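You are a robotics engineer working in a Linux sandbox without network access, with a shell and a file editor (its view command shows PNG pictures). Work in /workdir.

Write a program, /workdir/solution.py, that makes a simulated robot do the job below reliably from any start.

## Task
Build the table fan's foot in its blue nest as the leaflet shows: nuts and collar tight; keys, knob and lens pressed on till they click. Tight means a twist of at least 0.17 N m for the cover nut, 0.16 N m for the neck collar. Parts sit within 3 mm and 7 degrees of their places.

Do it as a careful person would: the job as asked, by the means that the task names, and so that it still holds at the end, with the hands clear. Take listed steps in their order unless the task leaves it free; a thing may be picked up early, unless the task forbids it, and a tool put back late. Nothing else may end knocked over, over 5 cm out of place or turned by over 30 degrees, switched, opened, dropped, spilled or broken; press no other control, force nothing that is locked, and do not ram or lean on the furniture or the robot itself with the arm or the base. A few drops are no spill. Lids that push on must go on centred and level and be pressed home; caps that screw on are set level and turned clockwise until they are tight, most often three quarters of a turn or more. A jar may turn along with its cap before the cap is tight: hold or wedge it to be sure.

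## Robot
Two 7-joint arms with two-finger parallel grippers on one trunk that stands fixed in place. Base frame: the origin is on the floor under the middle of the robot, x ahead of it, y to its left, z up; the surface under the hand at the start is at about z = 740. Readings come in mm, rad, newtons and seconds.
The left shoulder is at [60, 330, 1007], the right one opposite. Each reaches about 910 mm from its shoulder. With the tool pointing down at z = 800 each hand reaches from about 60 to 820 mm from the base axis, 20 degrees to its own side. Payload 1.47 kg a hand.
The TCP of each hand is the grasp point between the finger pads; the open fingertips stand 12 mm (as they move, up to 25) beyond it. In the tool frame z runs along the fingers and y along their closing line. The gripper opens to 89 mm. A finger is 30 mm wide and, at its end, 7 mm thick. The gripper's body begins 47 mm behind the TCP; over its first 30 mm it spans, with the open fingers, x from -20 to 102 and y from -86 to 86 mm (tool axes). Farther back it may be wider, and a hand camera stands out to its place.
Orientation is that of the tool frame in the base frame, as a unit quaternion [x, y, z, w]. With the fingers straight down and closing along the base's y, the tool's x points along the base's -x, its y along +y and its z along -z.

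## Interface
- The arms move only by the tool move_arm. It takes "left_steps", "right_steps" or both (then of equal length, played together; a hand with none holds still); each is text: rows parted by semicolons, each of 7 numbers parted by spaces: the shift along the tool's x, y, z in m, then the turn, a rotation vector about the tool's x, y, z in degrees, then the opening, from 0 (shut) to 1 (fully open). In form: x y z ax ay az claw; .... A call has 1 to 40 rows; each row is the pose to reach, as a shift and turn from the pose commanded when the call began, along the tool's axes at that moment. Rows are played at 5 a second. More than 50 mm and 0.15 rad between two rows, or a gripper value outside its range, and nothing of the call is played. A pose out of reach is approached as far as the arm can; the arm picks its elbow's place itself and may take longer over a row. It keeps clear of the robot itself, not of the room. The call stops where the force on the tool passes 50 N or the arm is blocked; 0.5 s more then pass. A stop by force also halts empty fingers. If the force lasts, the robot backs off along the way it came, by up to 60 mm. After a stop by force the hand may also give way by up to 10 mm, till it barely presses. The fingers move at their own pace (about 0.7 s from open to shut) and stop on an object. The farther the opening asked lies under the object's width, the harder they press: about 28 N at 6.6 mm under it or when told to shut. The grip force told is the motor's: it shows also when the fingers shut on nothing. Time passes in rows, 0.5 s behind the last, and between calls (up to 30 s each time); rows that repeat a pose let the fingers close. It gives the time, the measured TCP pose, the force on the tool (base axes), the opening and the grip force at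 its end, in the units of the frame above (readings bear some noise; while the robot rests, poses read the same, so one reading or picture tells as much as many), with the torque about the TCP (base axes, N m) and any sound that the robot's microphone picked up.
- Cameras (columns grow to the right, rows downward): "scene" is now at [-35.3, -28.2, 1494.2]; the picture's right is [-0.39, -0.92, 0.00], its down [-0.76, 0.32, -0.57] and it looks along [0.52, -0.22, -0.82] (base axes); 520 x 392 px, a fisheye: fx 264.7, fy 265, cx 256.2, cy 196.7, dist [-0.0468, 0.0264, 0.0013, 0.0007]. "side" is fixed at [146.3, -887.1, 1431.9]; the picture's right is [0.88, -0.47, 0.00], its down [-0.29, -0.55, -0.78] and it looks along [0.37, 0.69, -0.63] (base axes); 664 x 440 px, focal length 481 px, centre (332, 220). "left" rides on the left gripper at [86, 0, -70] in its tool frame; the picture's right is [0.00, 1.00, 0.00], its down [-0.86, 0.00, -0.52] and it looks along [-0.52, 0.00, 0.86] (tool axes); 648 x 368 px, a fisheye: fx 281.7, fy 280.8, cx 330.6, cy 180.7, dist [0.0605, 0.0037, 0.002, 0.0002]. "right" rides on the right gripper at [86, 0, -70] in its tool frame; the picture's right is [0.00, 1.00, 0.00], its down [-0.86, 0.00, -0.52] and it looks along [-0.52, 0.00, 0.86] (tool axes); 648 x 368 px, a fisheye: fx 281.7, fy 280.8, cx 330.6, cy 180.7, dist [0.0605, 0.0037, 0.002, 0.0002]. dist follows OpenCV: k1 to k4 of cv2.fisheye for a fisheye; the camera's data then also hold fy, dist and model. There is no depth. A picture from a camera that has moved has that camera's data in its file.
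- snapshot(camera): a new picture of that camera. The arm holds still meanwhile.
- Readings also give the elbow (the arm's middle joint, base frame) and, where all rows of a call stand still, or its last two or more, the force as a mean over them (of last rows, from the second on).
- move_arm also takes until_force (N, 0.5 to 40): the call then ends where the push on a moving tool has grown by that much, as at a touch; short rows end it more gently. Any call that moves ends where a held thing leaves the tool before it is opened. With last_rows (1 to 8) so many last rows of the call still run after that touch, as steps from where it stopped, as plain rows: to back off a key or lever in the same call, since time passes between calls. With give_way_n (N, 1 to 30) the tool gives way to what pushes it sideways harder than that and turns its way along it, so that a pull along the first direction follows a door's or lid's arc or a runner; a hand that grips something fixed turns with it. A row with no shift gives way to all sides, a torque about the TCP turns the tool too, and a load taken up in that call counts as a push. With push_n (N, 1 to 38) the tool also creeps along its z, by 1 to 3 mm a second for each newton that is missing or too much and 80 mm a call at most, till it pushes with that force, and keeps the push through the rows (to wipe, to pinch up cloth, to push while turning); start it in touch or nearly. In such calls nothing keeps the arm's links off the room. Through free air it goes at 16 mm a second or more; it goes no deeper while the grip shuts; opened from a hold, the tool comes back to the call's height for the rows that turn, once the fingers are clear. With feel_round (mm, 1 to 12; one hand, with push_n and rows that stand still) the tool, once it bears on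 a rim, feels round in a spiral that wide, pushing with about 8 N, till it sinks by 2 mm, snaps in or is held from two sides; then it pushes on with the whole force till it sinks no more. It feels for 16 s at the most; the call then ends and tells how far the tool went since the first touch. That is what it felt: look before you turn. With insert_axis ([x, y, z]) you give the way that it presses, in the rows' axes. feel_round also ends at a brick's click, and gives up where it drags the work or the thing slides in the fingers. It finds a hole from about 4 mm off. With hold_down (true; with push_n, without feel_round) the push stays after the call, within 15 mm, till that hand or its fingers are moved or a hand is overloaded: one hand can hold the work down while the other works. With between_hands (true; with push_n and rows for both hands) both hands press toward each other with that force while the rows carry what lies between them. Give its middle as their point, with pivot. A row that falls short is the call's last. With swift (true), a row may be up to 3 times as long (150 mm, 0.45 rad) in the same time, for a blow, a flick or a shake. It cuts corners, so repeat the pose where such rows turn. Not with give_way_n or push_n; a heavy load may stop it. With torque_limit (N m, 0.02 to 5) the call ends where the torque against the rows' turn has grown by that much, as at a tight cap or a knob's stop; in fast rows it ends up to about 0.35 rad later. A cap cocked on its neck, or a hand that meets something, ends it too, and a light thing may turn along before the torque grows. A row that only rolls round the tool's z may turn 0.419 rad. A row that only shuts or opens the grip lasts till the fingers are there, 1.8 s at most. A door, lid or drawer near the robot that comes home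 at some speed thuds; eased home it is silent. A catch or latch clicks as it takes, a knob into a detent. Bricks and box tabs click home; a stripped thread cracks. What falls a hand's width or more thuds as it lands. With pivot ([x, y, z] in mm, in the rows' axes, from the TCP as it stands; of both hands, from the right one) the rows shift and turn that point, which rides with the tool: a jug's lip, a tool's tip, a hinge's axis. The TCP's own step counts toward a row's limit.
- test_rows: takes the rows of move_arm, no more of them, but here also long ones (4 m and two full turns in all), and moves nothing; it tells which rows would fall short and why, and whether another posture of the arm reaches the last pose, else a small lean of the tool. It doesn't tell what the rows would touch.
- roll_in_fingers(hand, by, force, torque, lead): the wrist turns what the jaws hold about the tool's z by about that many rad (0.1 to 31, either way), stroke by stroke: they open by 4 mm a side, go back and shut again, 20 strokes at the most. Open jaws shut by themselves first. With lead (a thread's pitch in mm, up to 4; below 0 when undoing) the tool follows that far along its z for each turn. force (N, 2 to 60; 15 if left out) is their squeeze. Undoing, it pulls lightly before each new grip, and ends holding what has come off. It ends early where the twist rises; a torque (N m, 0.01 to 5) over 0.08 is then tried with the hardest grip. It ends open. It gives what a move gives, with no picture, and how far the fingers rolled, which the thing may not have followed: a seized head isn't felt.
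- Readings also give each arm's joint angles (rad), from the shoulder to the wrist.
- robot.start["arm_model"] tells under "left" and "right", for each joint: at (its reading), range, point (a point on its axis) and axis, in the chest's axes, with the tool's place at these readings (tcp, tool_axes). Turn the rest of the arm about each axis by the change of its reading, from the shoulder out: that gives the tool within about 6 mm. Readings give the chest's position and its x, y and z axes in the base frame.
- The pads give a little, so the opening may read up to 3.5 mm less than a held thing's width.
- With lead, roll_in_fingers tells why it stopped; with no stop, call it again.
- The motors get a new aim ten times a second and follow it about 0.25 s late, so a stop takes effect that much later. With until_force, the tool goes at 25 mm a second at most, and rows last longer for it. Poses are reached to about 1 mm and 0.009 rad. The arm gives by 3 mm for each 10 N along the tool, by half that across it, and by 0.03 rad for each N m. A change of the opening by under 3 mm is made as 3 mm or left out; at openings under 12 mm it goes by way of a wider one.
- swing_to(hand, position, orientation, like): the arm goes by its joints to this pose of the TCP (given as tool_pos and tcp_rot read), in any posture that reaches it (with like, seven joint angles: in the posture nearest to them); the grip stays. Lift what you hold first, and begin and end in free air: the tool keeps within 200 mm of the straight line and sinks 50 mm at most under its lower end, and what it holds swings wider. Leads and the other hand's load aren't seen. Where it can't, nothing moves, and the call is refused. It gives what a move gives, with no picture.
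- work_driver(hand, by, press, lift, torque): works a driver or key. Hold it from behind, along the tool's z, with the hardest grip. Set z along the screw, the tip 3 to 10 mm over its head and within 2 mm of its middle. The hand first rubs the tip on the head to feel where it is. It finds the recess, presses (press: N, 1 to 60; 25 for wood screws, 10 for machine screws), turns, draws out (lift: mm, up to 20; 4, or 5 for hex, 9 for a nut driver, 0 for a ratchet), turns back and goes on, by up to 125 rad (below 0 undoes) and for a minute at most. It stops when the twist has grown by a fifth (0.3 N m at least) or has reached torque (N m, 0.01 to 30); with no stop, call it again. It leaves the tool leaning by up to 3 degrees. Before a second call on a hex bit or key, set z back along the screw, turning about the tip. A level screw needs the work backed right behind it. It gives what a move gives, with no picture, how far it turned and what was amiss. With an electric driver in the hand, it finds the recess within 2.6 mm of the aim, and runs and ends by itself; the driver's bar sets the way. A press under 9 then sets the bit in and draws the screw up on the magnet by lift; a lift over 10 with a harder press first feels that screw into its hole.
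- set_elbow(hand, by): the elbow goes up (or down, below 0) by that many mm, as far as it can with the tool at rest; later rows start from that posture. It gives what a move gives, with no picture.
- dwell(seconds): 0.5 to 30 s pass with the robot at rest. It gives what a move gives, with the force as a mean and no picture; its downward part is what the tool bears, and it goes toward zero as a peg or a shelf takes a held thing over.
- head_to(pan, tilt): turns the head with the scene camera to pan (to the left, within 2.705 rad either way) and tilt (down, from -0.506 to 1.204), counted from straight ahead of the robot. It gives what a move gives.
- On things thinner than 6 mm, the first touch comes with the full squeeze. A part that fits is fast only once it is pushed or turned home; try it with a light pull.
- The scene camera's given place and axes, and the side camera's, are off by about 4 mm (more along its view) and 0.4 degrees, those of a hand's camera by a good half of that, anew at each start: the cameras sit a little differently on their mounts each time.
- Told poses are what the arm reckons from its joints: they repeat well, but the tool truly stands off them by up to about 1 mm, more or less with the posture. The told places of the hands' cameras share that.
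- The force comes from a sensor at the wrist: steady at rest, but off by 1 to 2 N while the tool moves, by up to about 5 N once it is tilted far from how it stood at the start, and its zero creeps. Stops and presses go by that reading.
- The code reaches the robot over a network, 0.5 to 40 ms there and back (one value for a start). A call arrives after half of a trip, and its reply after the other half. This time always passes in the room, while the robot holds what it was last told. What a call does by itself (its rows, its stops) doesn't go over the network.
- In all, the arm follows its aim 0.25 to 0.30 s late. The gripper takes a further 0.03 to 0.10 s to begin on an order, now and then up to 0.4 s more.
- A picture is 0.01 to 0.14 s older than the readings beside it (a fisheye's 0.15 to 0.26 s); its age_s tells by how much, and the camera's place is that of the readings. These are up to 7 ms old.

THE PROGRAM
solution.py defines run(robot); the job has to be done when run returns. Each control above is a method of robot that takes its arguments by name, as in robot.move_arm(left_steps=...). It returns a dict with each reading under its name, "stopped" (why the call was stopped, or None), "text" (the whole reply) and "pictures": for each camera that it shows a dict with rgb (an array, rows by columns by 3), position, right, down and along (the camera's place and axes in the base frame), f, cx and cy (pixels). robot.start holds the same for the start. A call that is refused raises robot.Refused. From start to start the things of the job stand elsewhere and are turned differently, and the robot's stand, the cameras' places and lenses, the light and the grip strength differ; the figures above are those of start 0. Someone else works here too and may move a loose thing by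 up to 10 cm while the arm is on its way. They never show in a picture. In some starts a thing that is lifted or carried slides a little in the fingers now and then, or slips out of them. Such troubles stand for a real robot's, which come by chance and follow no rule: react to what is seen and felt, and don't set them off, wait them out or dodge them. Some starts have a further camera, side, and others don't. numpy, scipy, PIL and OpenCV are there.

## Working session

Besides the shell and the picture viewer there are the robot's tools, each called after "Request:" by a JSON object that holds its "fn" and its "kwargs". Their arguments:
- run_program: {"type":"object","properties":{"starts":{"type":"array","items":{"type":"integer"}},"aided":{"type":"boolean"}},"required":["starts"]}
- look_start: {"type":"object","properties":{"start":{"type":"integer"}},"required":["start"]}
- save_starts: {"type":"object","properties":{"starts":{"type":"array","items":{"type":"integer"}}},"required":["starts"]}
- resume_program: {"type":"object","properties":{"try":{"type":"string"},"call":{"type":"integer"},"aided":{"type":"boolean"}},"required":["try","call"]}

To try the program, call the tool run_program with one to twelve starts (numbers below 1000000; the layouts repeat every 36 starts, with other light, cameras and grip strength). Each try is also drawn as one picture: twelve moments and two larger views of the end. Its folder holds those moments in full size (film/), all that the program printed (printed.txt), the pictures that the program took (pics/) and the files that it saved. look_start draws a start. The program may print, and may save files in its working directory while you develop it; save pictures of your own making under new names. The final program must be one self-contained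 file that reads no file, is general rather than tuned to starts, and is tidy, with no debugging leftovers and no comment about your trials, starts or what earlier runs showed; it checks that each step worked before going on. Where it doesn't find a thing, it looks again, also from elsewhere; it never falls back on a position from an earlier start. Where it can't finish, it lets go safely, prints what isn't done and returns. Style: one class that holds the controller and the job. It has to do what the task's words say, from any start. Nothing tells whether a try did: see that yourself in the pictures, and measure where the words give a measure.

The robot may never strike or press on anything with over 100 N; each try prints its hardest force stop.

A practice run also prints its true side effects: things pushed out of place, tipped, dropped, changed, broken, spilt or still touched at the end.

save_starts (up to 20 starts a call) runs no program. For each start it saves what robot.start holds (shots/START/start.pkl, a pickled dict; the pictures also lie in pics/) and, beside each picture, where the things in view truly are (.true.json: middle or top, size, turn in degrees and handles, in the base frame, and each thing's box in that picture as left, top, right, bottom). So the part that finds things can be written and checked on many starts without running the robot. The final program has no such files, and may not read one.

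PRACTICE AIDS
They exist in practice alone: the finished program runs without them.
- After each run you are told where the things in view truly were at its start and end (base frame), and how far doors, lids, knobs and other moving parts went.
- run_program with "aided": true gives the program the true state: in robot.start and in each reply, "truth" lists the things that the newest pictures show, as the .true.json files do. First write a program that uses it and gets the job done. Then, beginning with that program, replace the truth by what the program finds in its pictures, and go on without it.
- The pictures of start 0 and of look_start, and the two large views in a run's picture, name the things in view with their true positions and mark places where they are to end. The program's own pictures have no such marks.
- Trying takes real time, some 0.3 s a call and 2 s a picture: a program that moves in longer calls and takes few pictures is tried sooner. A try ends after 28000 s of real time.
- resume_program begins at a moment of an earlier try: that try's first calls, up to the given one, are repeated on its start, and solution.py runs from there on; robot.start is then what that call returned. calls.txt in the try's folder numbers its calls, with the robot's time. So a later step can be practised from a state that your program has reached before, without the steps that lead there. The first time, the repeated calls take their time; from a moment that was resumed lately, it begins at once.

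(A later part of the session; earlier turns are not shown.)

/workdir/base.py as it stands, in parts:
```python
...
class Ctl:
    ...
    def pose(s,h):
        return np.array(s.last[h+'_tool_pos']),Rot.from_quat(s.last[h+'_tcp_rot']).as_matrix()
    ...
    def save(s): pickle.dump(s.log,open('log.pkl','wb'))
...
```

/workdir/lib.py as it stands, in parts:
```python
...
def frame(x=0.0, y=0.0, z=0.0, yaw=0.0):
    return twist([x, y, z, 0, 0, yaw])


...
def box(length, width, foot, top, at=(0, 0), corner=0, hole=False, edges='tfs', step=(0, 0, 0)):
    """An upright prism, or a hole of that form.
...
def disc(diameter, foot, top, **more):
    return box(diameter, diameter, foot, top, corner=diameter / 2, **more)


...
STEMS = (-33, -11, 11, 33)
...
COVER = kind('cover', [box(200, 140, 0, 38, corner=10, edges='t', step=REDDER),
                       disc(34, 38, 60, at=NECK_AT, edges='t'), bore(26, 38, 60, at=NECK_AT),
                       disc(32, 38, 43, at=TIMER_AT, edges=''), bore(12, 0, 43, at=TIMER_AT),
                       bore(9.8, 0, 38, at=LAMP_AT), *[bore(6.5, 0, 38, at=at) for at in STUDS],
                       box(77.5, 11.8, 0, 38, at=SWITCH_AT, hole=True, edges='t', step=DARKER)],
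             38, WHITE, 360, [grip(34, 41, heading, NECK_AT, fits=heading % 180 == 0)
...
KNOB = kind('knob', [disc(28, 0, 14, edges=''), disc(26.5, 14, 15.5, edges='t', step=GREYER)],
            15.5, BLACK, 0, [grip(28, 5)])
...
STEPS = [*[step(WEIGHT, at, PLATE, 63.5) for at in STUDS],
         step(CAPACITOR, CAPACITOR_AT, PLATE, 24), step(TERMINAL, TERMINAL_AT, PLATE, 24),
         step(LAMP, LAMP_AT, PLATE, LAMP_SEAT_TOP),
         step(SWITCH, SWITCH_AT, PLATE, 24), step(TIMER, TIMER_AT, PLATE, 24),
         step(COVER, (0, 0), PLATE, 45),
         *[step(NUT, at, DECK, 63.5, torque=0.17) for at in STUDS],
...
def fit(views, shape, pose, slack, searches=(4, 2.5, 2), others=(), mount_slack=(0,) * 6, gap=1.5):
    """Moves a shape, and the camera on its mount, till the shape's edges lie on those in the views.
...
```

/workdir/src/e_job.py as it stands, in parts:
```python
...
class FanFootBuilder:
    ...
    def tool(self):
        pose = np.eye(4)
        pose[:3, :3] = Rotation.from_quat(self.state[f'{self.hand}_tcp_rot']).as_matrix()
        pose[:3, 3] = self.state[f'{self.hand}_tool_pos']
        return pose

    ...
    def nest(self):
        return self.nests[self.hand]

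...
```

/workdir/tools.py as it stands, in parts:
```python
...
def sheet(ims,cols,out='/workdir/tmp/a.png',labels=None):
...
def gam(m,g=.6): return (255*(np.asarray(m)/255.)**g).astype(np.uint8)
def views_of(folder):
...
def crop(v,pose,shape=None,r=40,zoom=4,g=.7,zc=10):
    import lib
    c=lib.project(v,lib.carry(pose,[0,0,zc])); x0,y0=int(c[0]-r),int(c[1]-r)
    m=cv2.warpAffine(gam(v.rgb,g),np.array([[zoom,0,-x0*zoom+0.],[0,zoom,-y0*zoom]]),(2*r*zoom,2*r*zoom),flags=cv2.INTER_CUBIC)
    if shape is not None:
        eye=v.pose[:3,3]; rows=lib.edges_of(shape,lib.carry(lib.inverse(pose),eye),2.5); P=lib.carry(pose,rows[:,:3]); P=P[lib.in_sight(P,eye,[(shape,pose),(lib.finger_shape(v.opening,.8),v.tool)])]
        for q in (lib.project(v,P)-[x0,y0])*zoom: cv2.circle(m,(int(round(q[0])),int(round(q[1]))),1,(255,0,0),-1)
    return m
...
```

View /workdir/runs/010_start2/film.png

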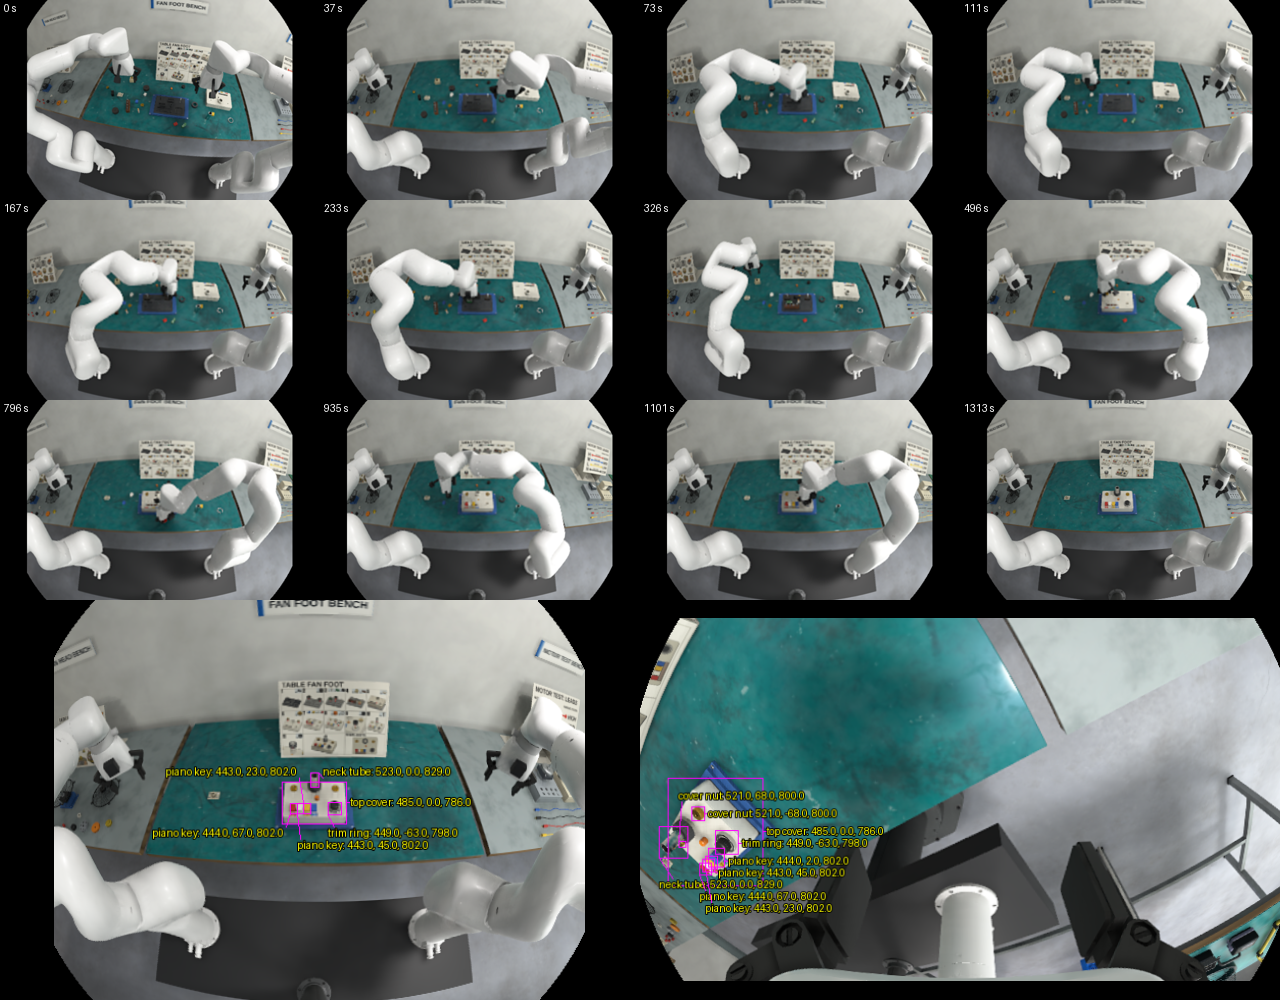

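```bash
cd /workdir
cat > v1.py <<'EOF'
from tools import *; from lib import *
import sys
V,D=views_of(sys.argv[1]); ims=[];L=[]
for i in map(int,sys.argv[2].split(',')):
    k=STEPS[i].kind
    T=[v for v in V if v.step==i and v.where[0]=='take']; I=[v for v in V if v.step==i and v.where[0]=='insert']
    if not I: continue
    held=I[0].held; r=int(min(150,max(50,k.radius*3.2))); z=max(1,round(100/r))
    for v,sh in ((T[-1],None),(T[-1],k.shape),(I[0],k.shape)):
        ims.append(cv2.resize(crop(v,v.tool@held,sh,r,z*2,.8,k.face/2),(216,216),interpolation=cv2.INTER_AREA)); L.append(k.name)
sheet(ims,6,labels=L)
EOF
python3 v1.py runs/010_start2 1,3,4,8,10,11,13,14,15,16
```

```text
(no output)
```

View /workdir/tmp/a.png

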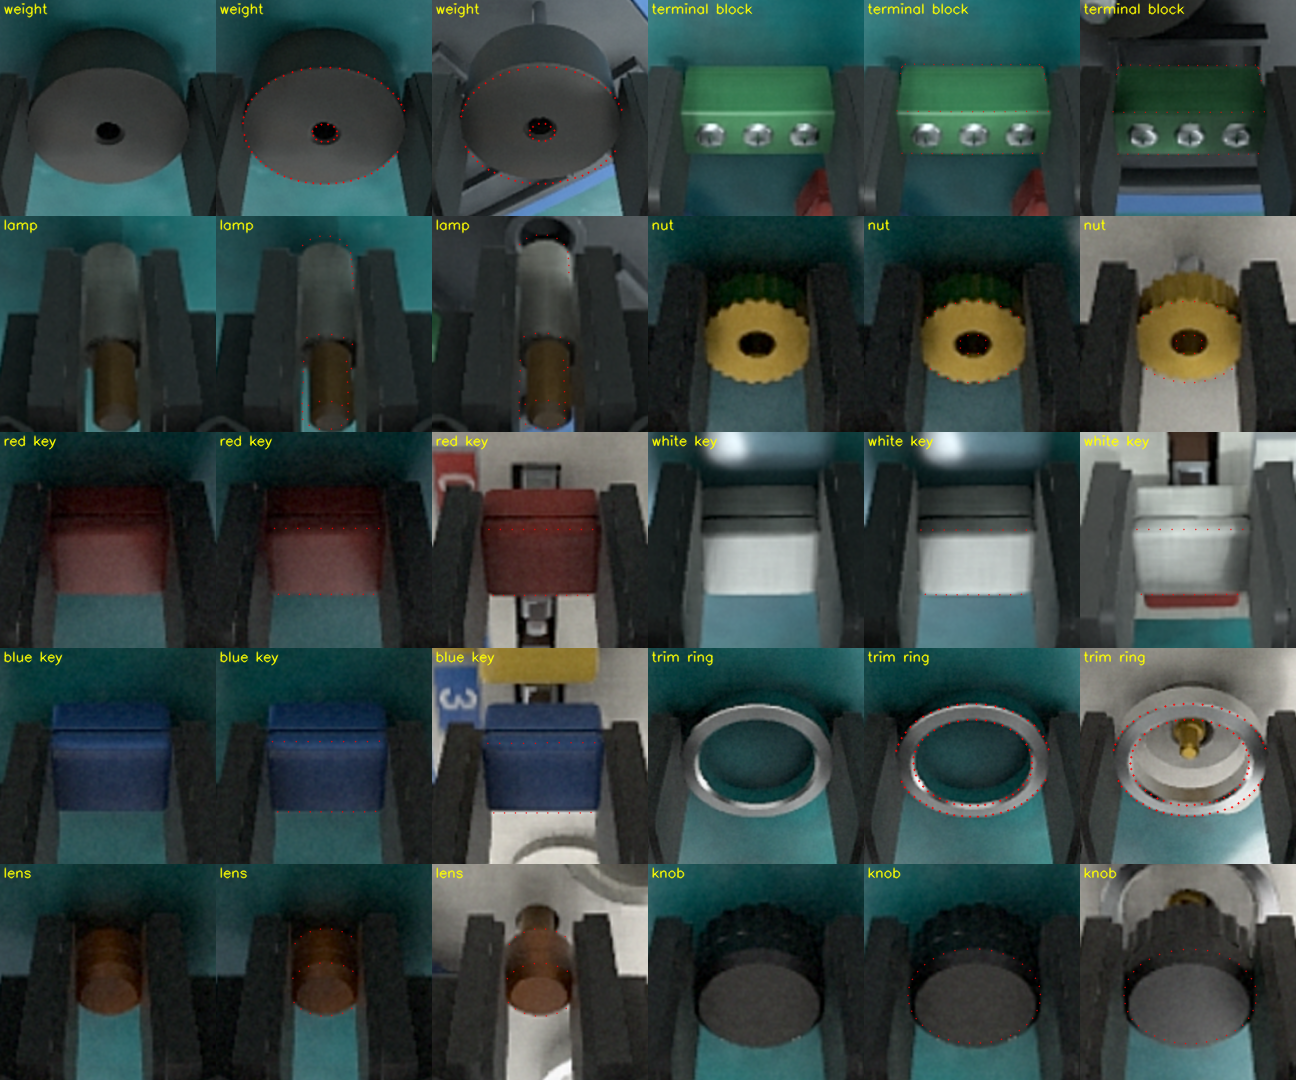

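```bash
cd /workdir && cat > nn.sh <<'EOF'
#!/bin/bash
# nn.sh run from to [exclude regex]
sed "s/{'width': \([0-9]*\).*'aside': \([-0-9.]*\).*}/w\1 a\2/; s/; the commanded pose is now the measured one//; s/ 0.00 0.00 0.00\]/]/g; s/-0.00/0/g; s/ 0.00/ 0/g; s/it sank and bears again, or is held from two sides/SANK/; s/the \(left\|right\) tool went since the first touch/went/" runs/$1/notes.txt | awk -v a=${2:-0} -v b=${3:-99999} '$1>=a && $1<=b' | grep -v "${4:-^$}" | cut -c1-${5:-200}
EOF
chmod +x nn.sh; ./nn.sh 010_start12 250 480 "  seen"; ./nn.sh 010_start12 780 1400 "  seen\|  nest\|astride\|gripped\|in hand\|SANK"; ./nn.sh 010_start10 230 275
```

```text
 256.3 #170   astride [0.39 -0.88 0] 0.27 [0.01 -0.02 0.02] 0.42
 261.9 #175   gripped 12.00 [-0.48 0.58 0] 0.23 [-0.14 0.43 -0.52 0.25 -0.21 0.10]
 268.3 #180   in hand 12.00 [-0.81 -0.99 0] 0.25
 268.3 #180   nest [0.22 -0.42 -0.31 -0.11 0.17 -0.04] 0.61 741
 275.6 #185   lowered [-0.01 0.51 10.15 0.27 -0.36 -0.15] [0.00 0.10 0.20]
 278.6 #186     >> went: [-0.6, 0.3, -10.2]
 278.6 #186     >> stopped in row 2 (left hand): SANK
 278.6 #186   felt [-0.32 0.53 0.04 0.10 -0.64 -0.01] [0.10 0.10 0.50]
 285.9 #193   nest [0.03 -0.36 -0.17 0.09 0.05 0.02] 0.66 1978
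 285.9 #193   inspected [0.20 -0.09 -0.14] 0.76 207
 285.9 #193 switch left w24 a0 26 False [747.7 43.3 740.2 0 0 101.3] 4.43
 290.8 #196 switch left w74 a0 14 False [755.0 44.7 740.2 0 0 99.4] 4.15
 302.7 #204   astride [0.28 -0.49 0 0 0 0.40] 0.47 [0.16 0.05 0.62 0 0 0.13] 0.64
 306.1 #207   gripped 74.00 [0.00 -0.51 0 0 0 0.30] 0.50 [-0.50 -0.12 -0.58 -0.04 0.34 0.30]
 317.0 #213   set down [696.0 69.7 741.2 0.05 0.23 -50.4]
 320.7 #216 switch left w24 a0 0 True [696.0 69.7 740.2 0 0 -50.4] 10.75
 331.2 #222   astride [-0.33 -0.54 0 0 0 0.01] 0.80 [-0.07 -0.27 0.30 0 0 -0.17] 0.75
 334.4 #225   gripped 24.00 [-0.10 -0.12 0] 0.90 [0.13 0.11 0.26 0.15 -0.31 0]
 340.5 #230   in hand 24.00 [-0.17 -0.57 0 0 0 0.37] 0.78
 340.5 #230   nest [-0.14 -0.04 -0.08 0.18 0.02 -0.06] 0.68 503
 348.5 #235   lowered [0.17 0.13 0.60 -0.03 -0.16 0.21] [-0.10 0 -0.10]
 355.6 #242   nest [-0.38 -0.12 0.15 0.18 0.10 0.13] 0.49 1384
 355.6 #242   inspected [-0.39 0.37 -1.20 0 0 0.21] 0.90 267
 355.6 #242 timer left w40 a0 0 True [728.5 139.7 740.2 0 0 77.0] 10.24
 366.2 #249   astride [0.12 0.07 0 0 0 0.29] 0.70 [-0.27 0.07 -0.65 0 0 0.19] 0.73
 369.4 #252   gripped 40.00 [0 -0.46 0 0 0 0.22] 0.68 [0.00 -0.54 -0.12 0.23 0.11 0.22]
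 377.8 #258   in hand 40.00 [0.22 0.05 0 0 0 0.42] 0.56
 377.8 #258   nest [0.50 -0.24 0.06 0.07 0.25 -0.05] 0.56 521
 383.6 #261   lowered [-0.51 0.24 -0.40 -0.01 0.29 -0.08] [-0.10 0.20 0.70]
 390.6 #268   nest [0.38 -0.11 0.35 0.12 0.22 -0.11] 0.48 1408
 390.6 #268   inspected [0.29 0.55 -0.33 0 0 -0.16] 0.88 311
 390.6 #268 cover right w34 a0 0 True [670.3 -237.3 740.2 0 0 -89.9] 10.04
 406.2 #276   astride [-0.32 0.35 0 0 0 -0.02] 0.83 [-0.07 0.17 0.05 0 0 0.08] 0.83
 408.2 #278   gripped 34.00 [-0.19 -0.06 0 0 0 0.05] 0.82 [-0.24 -0.14 -0.70 0 0 0.05]
 414.7 #283   in hand 34.00 [0.34 0.09 0 0 0 0.03] 0.82
 414.7 #283   nest [0 0.09 -0.03 0 0 0.02] 0.11 1
 425.7 #288   lowered [-0.96 -0.10 0.08 0 0 0.01] [-0.20 -0.10 -0.20]
 432.6 #295   nest [-0.16 -1.54 -0.57 0.01 0.01 0.38] 0.87 148
 432.6 #295   inspected [-0.59 1.60 0.68 0 0 -0.34] 0.83 1107
 432.6 #295 nut left w23 a0 0 True [504.0 479.4 740.2] 11.00
 447.0 #303   astride [-0.34 -0.50 0] 0.72 [0.03 -0.24 0.34] 0.74
 450.2 #306   gripped 22.80 [-0.08 -0.46 0] 0.66 [0.96 -0.38 0.23 0 0 0.30]
 456.9 #311   in hand 22.80 [-0.66 0.11 0] 0.25
 456.9 #311   nest [0.16 -1.54 -0.16 0.14 0.07 0.47] 0.82 366
 464.0 #316   lowered [1.47 0.04 6.33 -0.32 -0.04 -0.09] [3.00 -0.90 0]
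 843.3 #352   rolled [0.74 2.82 -2.45 -1.13 -0.66 -134.6] fingers rolled: 18.186 / strokes: 8 / stopped: the twist at the wrist rose to the torque asked for
 850.4 #359   inspected [0.60 0.20 0.07] 0.20 128
 850.4 #359 red key right w24 a-4.5 0 True [648.8 -68.9 740.2 0 0 138.6] 10.38
 884.1 #379   lowered [0.27 -0.52 2.43 -0.04 -0.30 -0.13] [0.30 -0.50 1.10]
 886.2 #380     >> went: [0.1, -0.3, -0.9]
 886.2 #380     >> heard: snap
 886.2 #380   felt [-0.12 -0.52 1.24 -0.04 -0.14 -0.13] [0.60 -0.40 0.90]
 889.8 #381   pressed [0.30 -1.21 1.15 -0.04 0.02 -0.29] [-5.70 -9.30 22.90]
 897.5 #389   inspected [0.41 -0.65 -1.22 0 0 0.21] 0.46 108
 897.5 #389 white key right w24 a4.5 0 True [505.0 -117.9 740.2 0 0 34.2] 10.89
 933.6 #413   lowered [0.45 -0.34 1.62 -0.47 -0.29 -0.09] [0.10 -0.40 0.90]
 937.1 #414     >> went: [-0.7, -0.2, -0.8]
 937.1 #414     >> heard: snap
 937.1 #414   felt [0.20 0 0.51 -0.56 -0.21 -0.25] [0.20 -0.20 0.70]
 940.6 #415   pressed [0.55 -0.85 0.12 -0.47 -0.29 -0.25] [-8.10 -10.60 24.20]
 948.4 #423   inspected [-0.27 -1.77 1.33 0 0 -0.13] 0.75 108
 948.4 #423 yellow key left w24 a-4.5 0 True [390.3 66.5 740.2 0 0 138.7] 9.88
 980.1 #446   lowered [-0.72 -0.22 7.69 -0.51 0.15 -0.05] [0.20 0 0.20]
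 983.0 #447     >> went: [1.3, -0.8, -7.8]
 983.0 #447     >> heard: snap
 983.0 #447   felt [0.49 2.04 0 -0.19 0.31 -0.05] [0.10 -0.10 1.30]
 986.6 #448   pressed [0.69 2.15 0 -0.35 0.31 0.03] [-0.90 0.60 1.30]
 993.8 #456   inspected [1.80 1.46 0.61 0 0 -0.10] 0.63 108
 993.8 #456 blue key right w24 a4.5 0 True [451.3 -144.5 740.2 0 0 56.6] 9.14
1024.3 #477   lowered [0.49 -0.59 7.87 -0.03 -0.05 -0.14] [0.30 0 0.50]
1029.0 #478     >> went: [-0.1, -2.1, -7.8]
1029.0 #478     >> heard: snap
1029.0 #478   felt [-1.61 -0.80 0.07 0.13 -0.05 -0.14] [0.50 0.40 1.70]
1032.6 #479   pressed [-0.32 -1.30 -0.11 0.13 -0.21 -0.14] [-8.30 -7.90 24.50]
1040.3 #487   inspected [-0.82 -1.36 -1.45 0 0 -0.60] 0.48 108
1040.3 #487 trim ring right w43 a0 0 True [420.6 -329.9 740.2] 10.64
1066.4 #506   lowered [0.39 0.09 -0.28 0 0.07 -0.24] [0.40 -0.10 0]
1073.3 #513   inspected [0.39 0.21 -0.74] 0.39 328
1073.3 #513 lens right w15 a0 0 True [389.8 166.3 740.2] 10.99
1094.3 #528   lowered [0.76 0.19 1.94 -0.42 -0.27 0.10] [0.00 0 0.70]
1111.5 #529     >> went: [-1.8, -1.6, -0.3]
1111.5 #529   felt [-1.22 -0.33 1.24 -0.49 -0.48 -0.26] [1.30 0.80 6.70]
1115.0 #530     >> heard: snap
1115.0 #530   pressed [2.22 0.04 -1.36 -0.65 -0.91 0.21] [-2.30 -2.30 23.70]
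1122.6 #538   inspected [-0.81 -0.66 1.33] 0.51 117
1122.6 #538 knob right w28 a0 0 True [394.8 116.3 740.2] 11.00
1147.7 #559   lowered [0.51 -0.12 6.90 0.45 -0.38 0.04] [0.70 0 -0.60]
1165.3 #560     >> went: [1.8, -2.0, 0.0]
1165.3 #560   felt [1.72 -3.06 1.11 0.48 -0.63 1.49] [-2.70 6.80 4.90]
1168.9 #561     >> heard: snap
1168.9 #561   pressed [2.00 -2.49 -0.09 0.44 -0.74 0.52] [-12.30 -0.90 28.70]
1176.6 #569   inspected [2.81 -2.76 6.18] 0.22 112
1176.6 #569 tube right w25 a0 0 True [554.2 -241.6 740.2] 11.00
1206.1 #590   lowered [0.26 -0.21 0.03 -0.30 -0.02 -0.18] [-0.10 0.60 -0.10]
1210.8 #595   inspected [-0.20 -0.87 0] 0.47 192
1210.8 #595 collar right w45 a0 0 True [370.1 -214.0 740.2] 11.00
1250.2 #617   lowered [0.61 -0.44 8.05 -0.18 -0.46 0.30] [0.90 0.10 -0.20]
1267.4 #618     >> went: [-0.8, -0.1, -0.2]
1267.4 #618   felt [-0.05 -0.05 8.15 -0.55 -0.82 1.90] [-4.70 -10.50 12.20]
1332.8 #619   rolled [0.53 1.01 4.15 -0.42 0.30 -168.6] fingers rolled: 18.675 / strokes: 7
1353.4 #620   rolled [1.07 0.51 3.95 -0.21 -0.59 6.69] fingers rolled: 0.017 / strokes: 2 / stopped: the twist at the wrist rose to the torque asked for
1360.5 #627   inspected [0.38 0.90 1.15] 0.17 201
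 230.3 #153   in hand 35.90 [0.27 0.06 0 0 0 -0.40] 0.57
 230.3 #153   nest [0.23 -0.50 -0.07 0.04 -0.06 0.07] 0.52 861
 238.3 #158   lowered [0.20 -0.25 0.11 -0.52 -0.04 -0.10] [-0.30 0.10 -0.10]
 245.3 #165   nest [0.11 -0.19 -0.26 0.11 -0.03 0.11] 0.55 2036
 245.3 #165   inspected [-0.11 -0.20 -0.11 0 0 -0.60] 0.67 208
 245.3 #165 lamp left w12 a0 0 True [415.3 275.7 739.9] 10.92
 248.1 #167   seen [0.06 -0.77 0] 0.59 0.59
 254.1 #171   astride [-1.74 -1.24 0] 0.23 [0.19 -0.09 0.42] 0.39
 256.5 #173 lamp left w12 a0 0 True [415.3 275.0 739.9] 10.92
 263.5 #177   seen [-0.37 0.26 0] 0.51 0.50
 269.5 #181   astride [-1.75 -1.18 0] 0.23 [0.14 -0.15 0.19] 0.35
 271.8 #183 lamp left w12 a0 0 True [415.0 275.2 739.9] 10.92
 273.7 #185   seen [0.26 -0.26 0] 0.53 0.53
```

```bash
cd /workdir && cat > v2.py <<'EOF'
from tools import *; from lib import *
ims=[]
for r in ('runs/010_start2','runs/010_start12'):
    V,D=views_of(r)
    ims+=[gam(v.rgb,.9) for v in V if v.step==7 and v.where[0] in ('inspect',)][1:]+[gam(v.rgb,.9) for v in V if v.step==18 and v.where[0] in ('inspect',)][1:]
sheet(ims,2)
EOF
python3 v2.py
```

```text
(no output)
```

View /workdir/tmp/a.png

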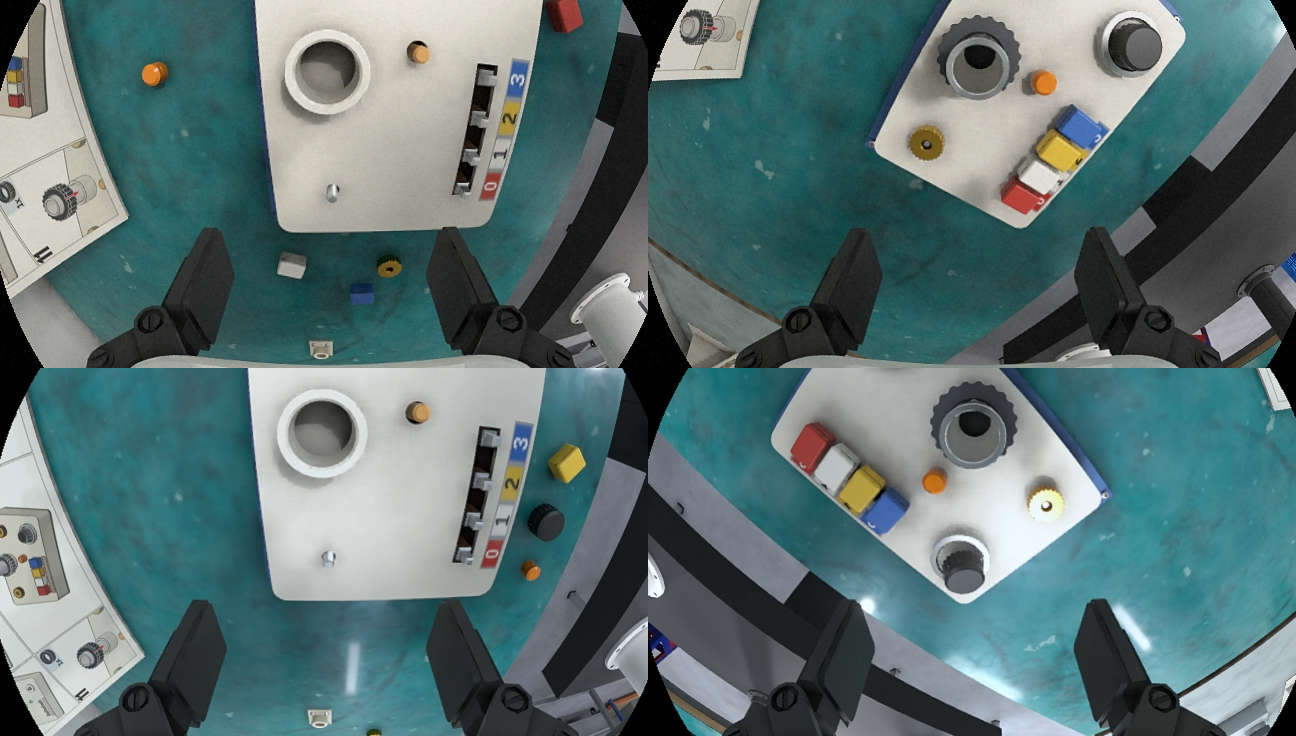

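```bash
cd /workdir && cat > v3.py <<'EOF'
from tools import *; from lib import *
ims=[]
for r in ('runs/010_start2','runs/010_start12'):
    V,D=views_of(r)
    def nest_in(v): return fit([v],COVER.shape,v.nest@frame(z=16),(1.5,1.5,1,.15,.15,.5),(6,4,2.5),gap=2.5).pose@frame(z=-16)
    v=[v for v in V if v.step==7 and v.where[0]=='inspect'][1]; n=nest_in(v)
    st=[box(4,4,55,63.5,at=(x-34,-42),edges='t') for x in STEMS]+[box(8,8,40,55,at=(x-34,-42),edges='t') for x in STEMS]
    ims.append(crop(v,n@frame(-34,-42),[box(*(p.half*2),p.foot,p.top,at=p.at+[34,42],edges='t') for p in st],75,4,1,58)[:,140:460])
    a=crop(v,n@frame(-68,36),[disc(6,54,63.5,edges='ts')],20,7,1,58); b=crop(v,n@frame(8,-4),[disc(8,54,61,edges='ts')],20,7,1,58)
    v=[v for v in V if v.step==14 and v.where[0]=='inspect'][1]; n=nest_in(v)
    c=crop(v,n@frame(62,-36),[disc(6,60.5,68,edges='ts'),disc(9,50,60.5,edges='t')],20,7,1,63)
    v=[v for v in V if v.step==16 and v.where[0]=='inspect'][0]; n=nest_in(v)
    d=crop(v,n@frame(62,-36,60),KNOB.shape,70,2,.8,8)
    ims.append(np.vstack([a,b])); ims.append(np.vstack([c,d]))
sheet([m[:600,:320] for m in ims],6); im=Image.open('tmp/a.png'); im.resize((im.width*2//3,im.height*2//3),Image.LANCZOS).save('tmp/a.png')
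EOF
python3 v3.py
```

```text
(no output)
```

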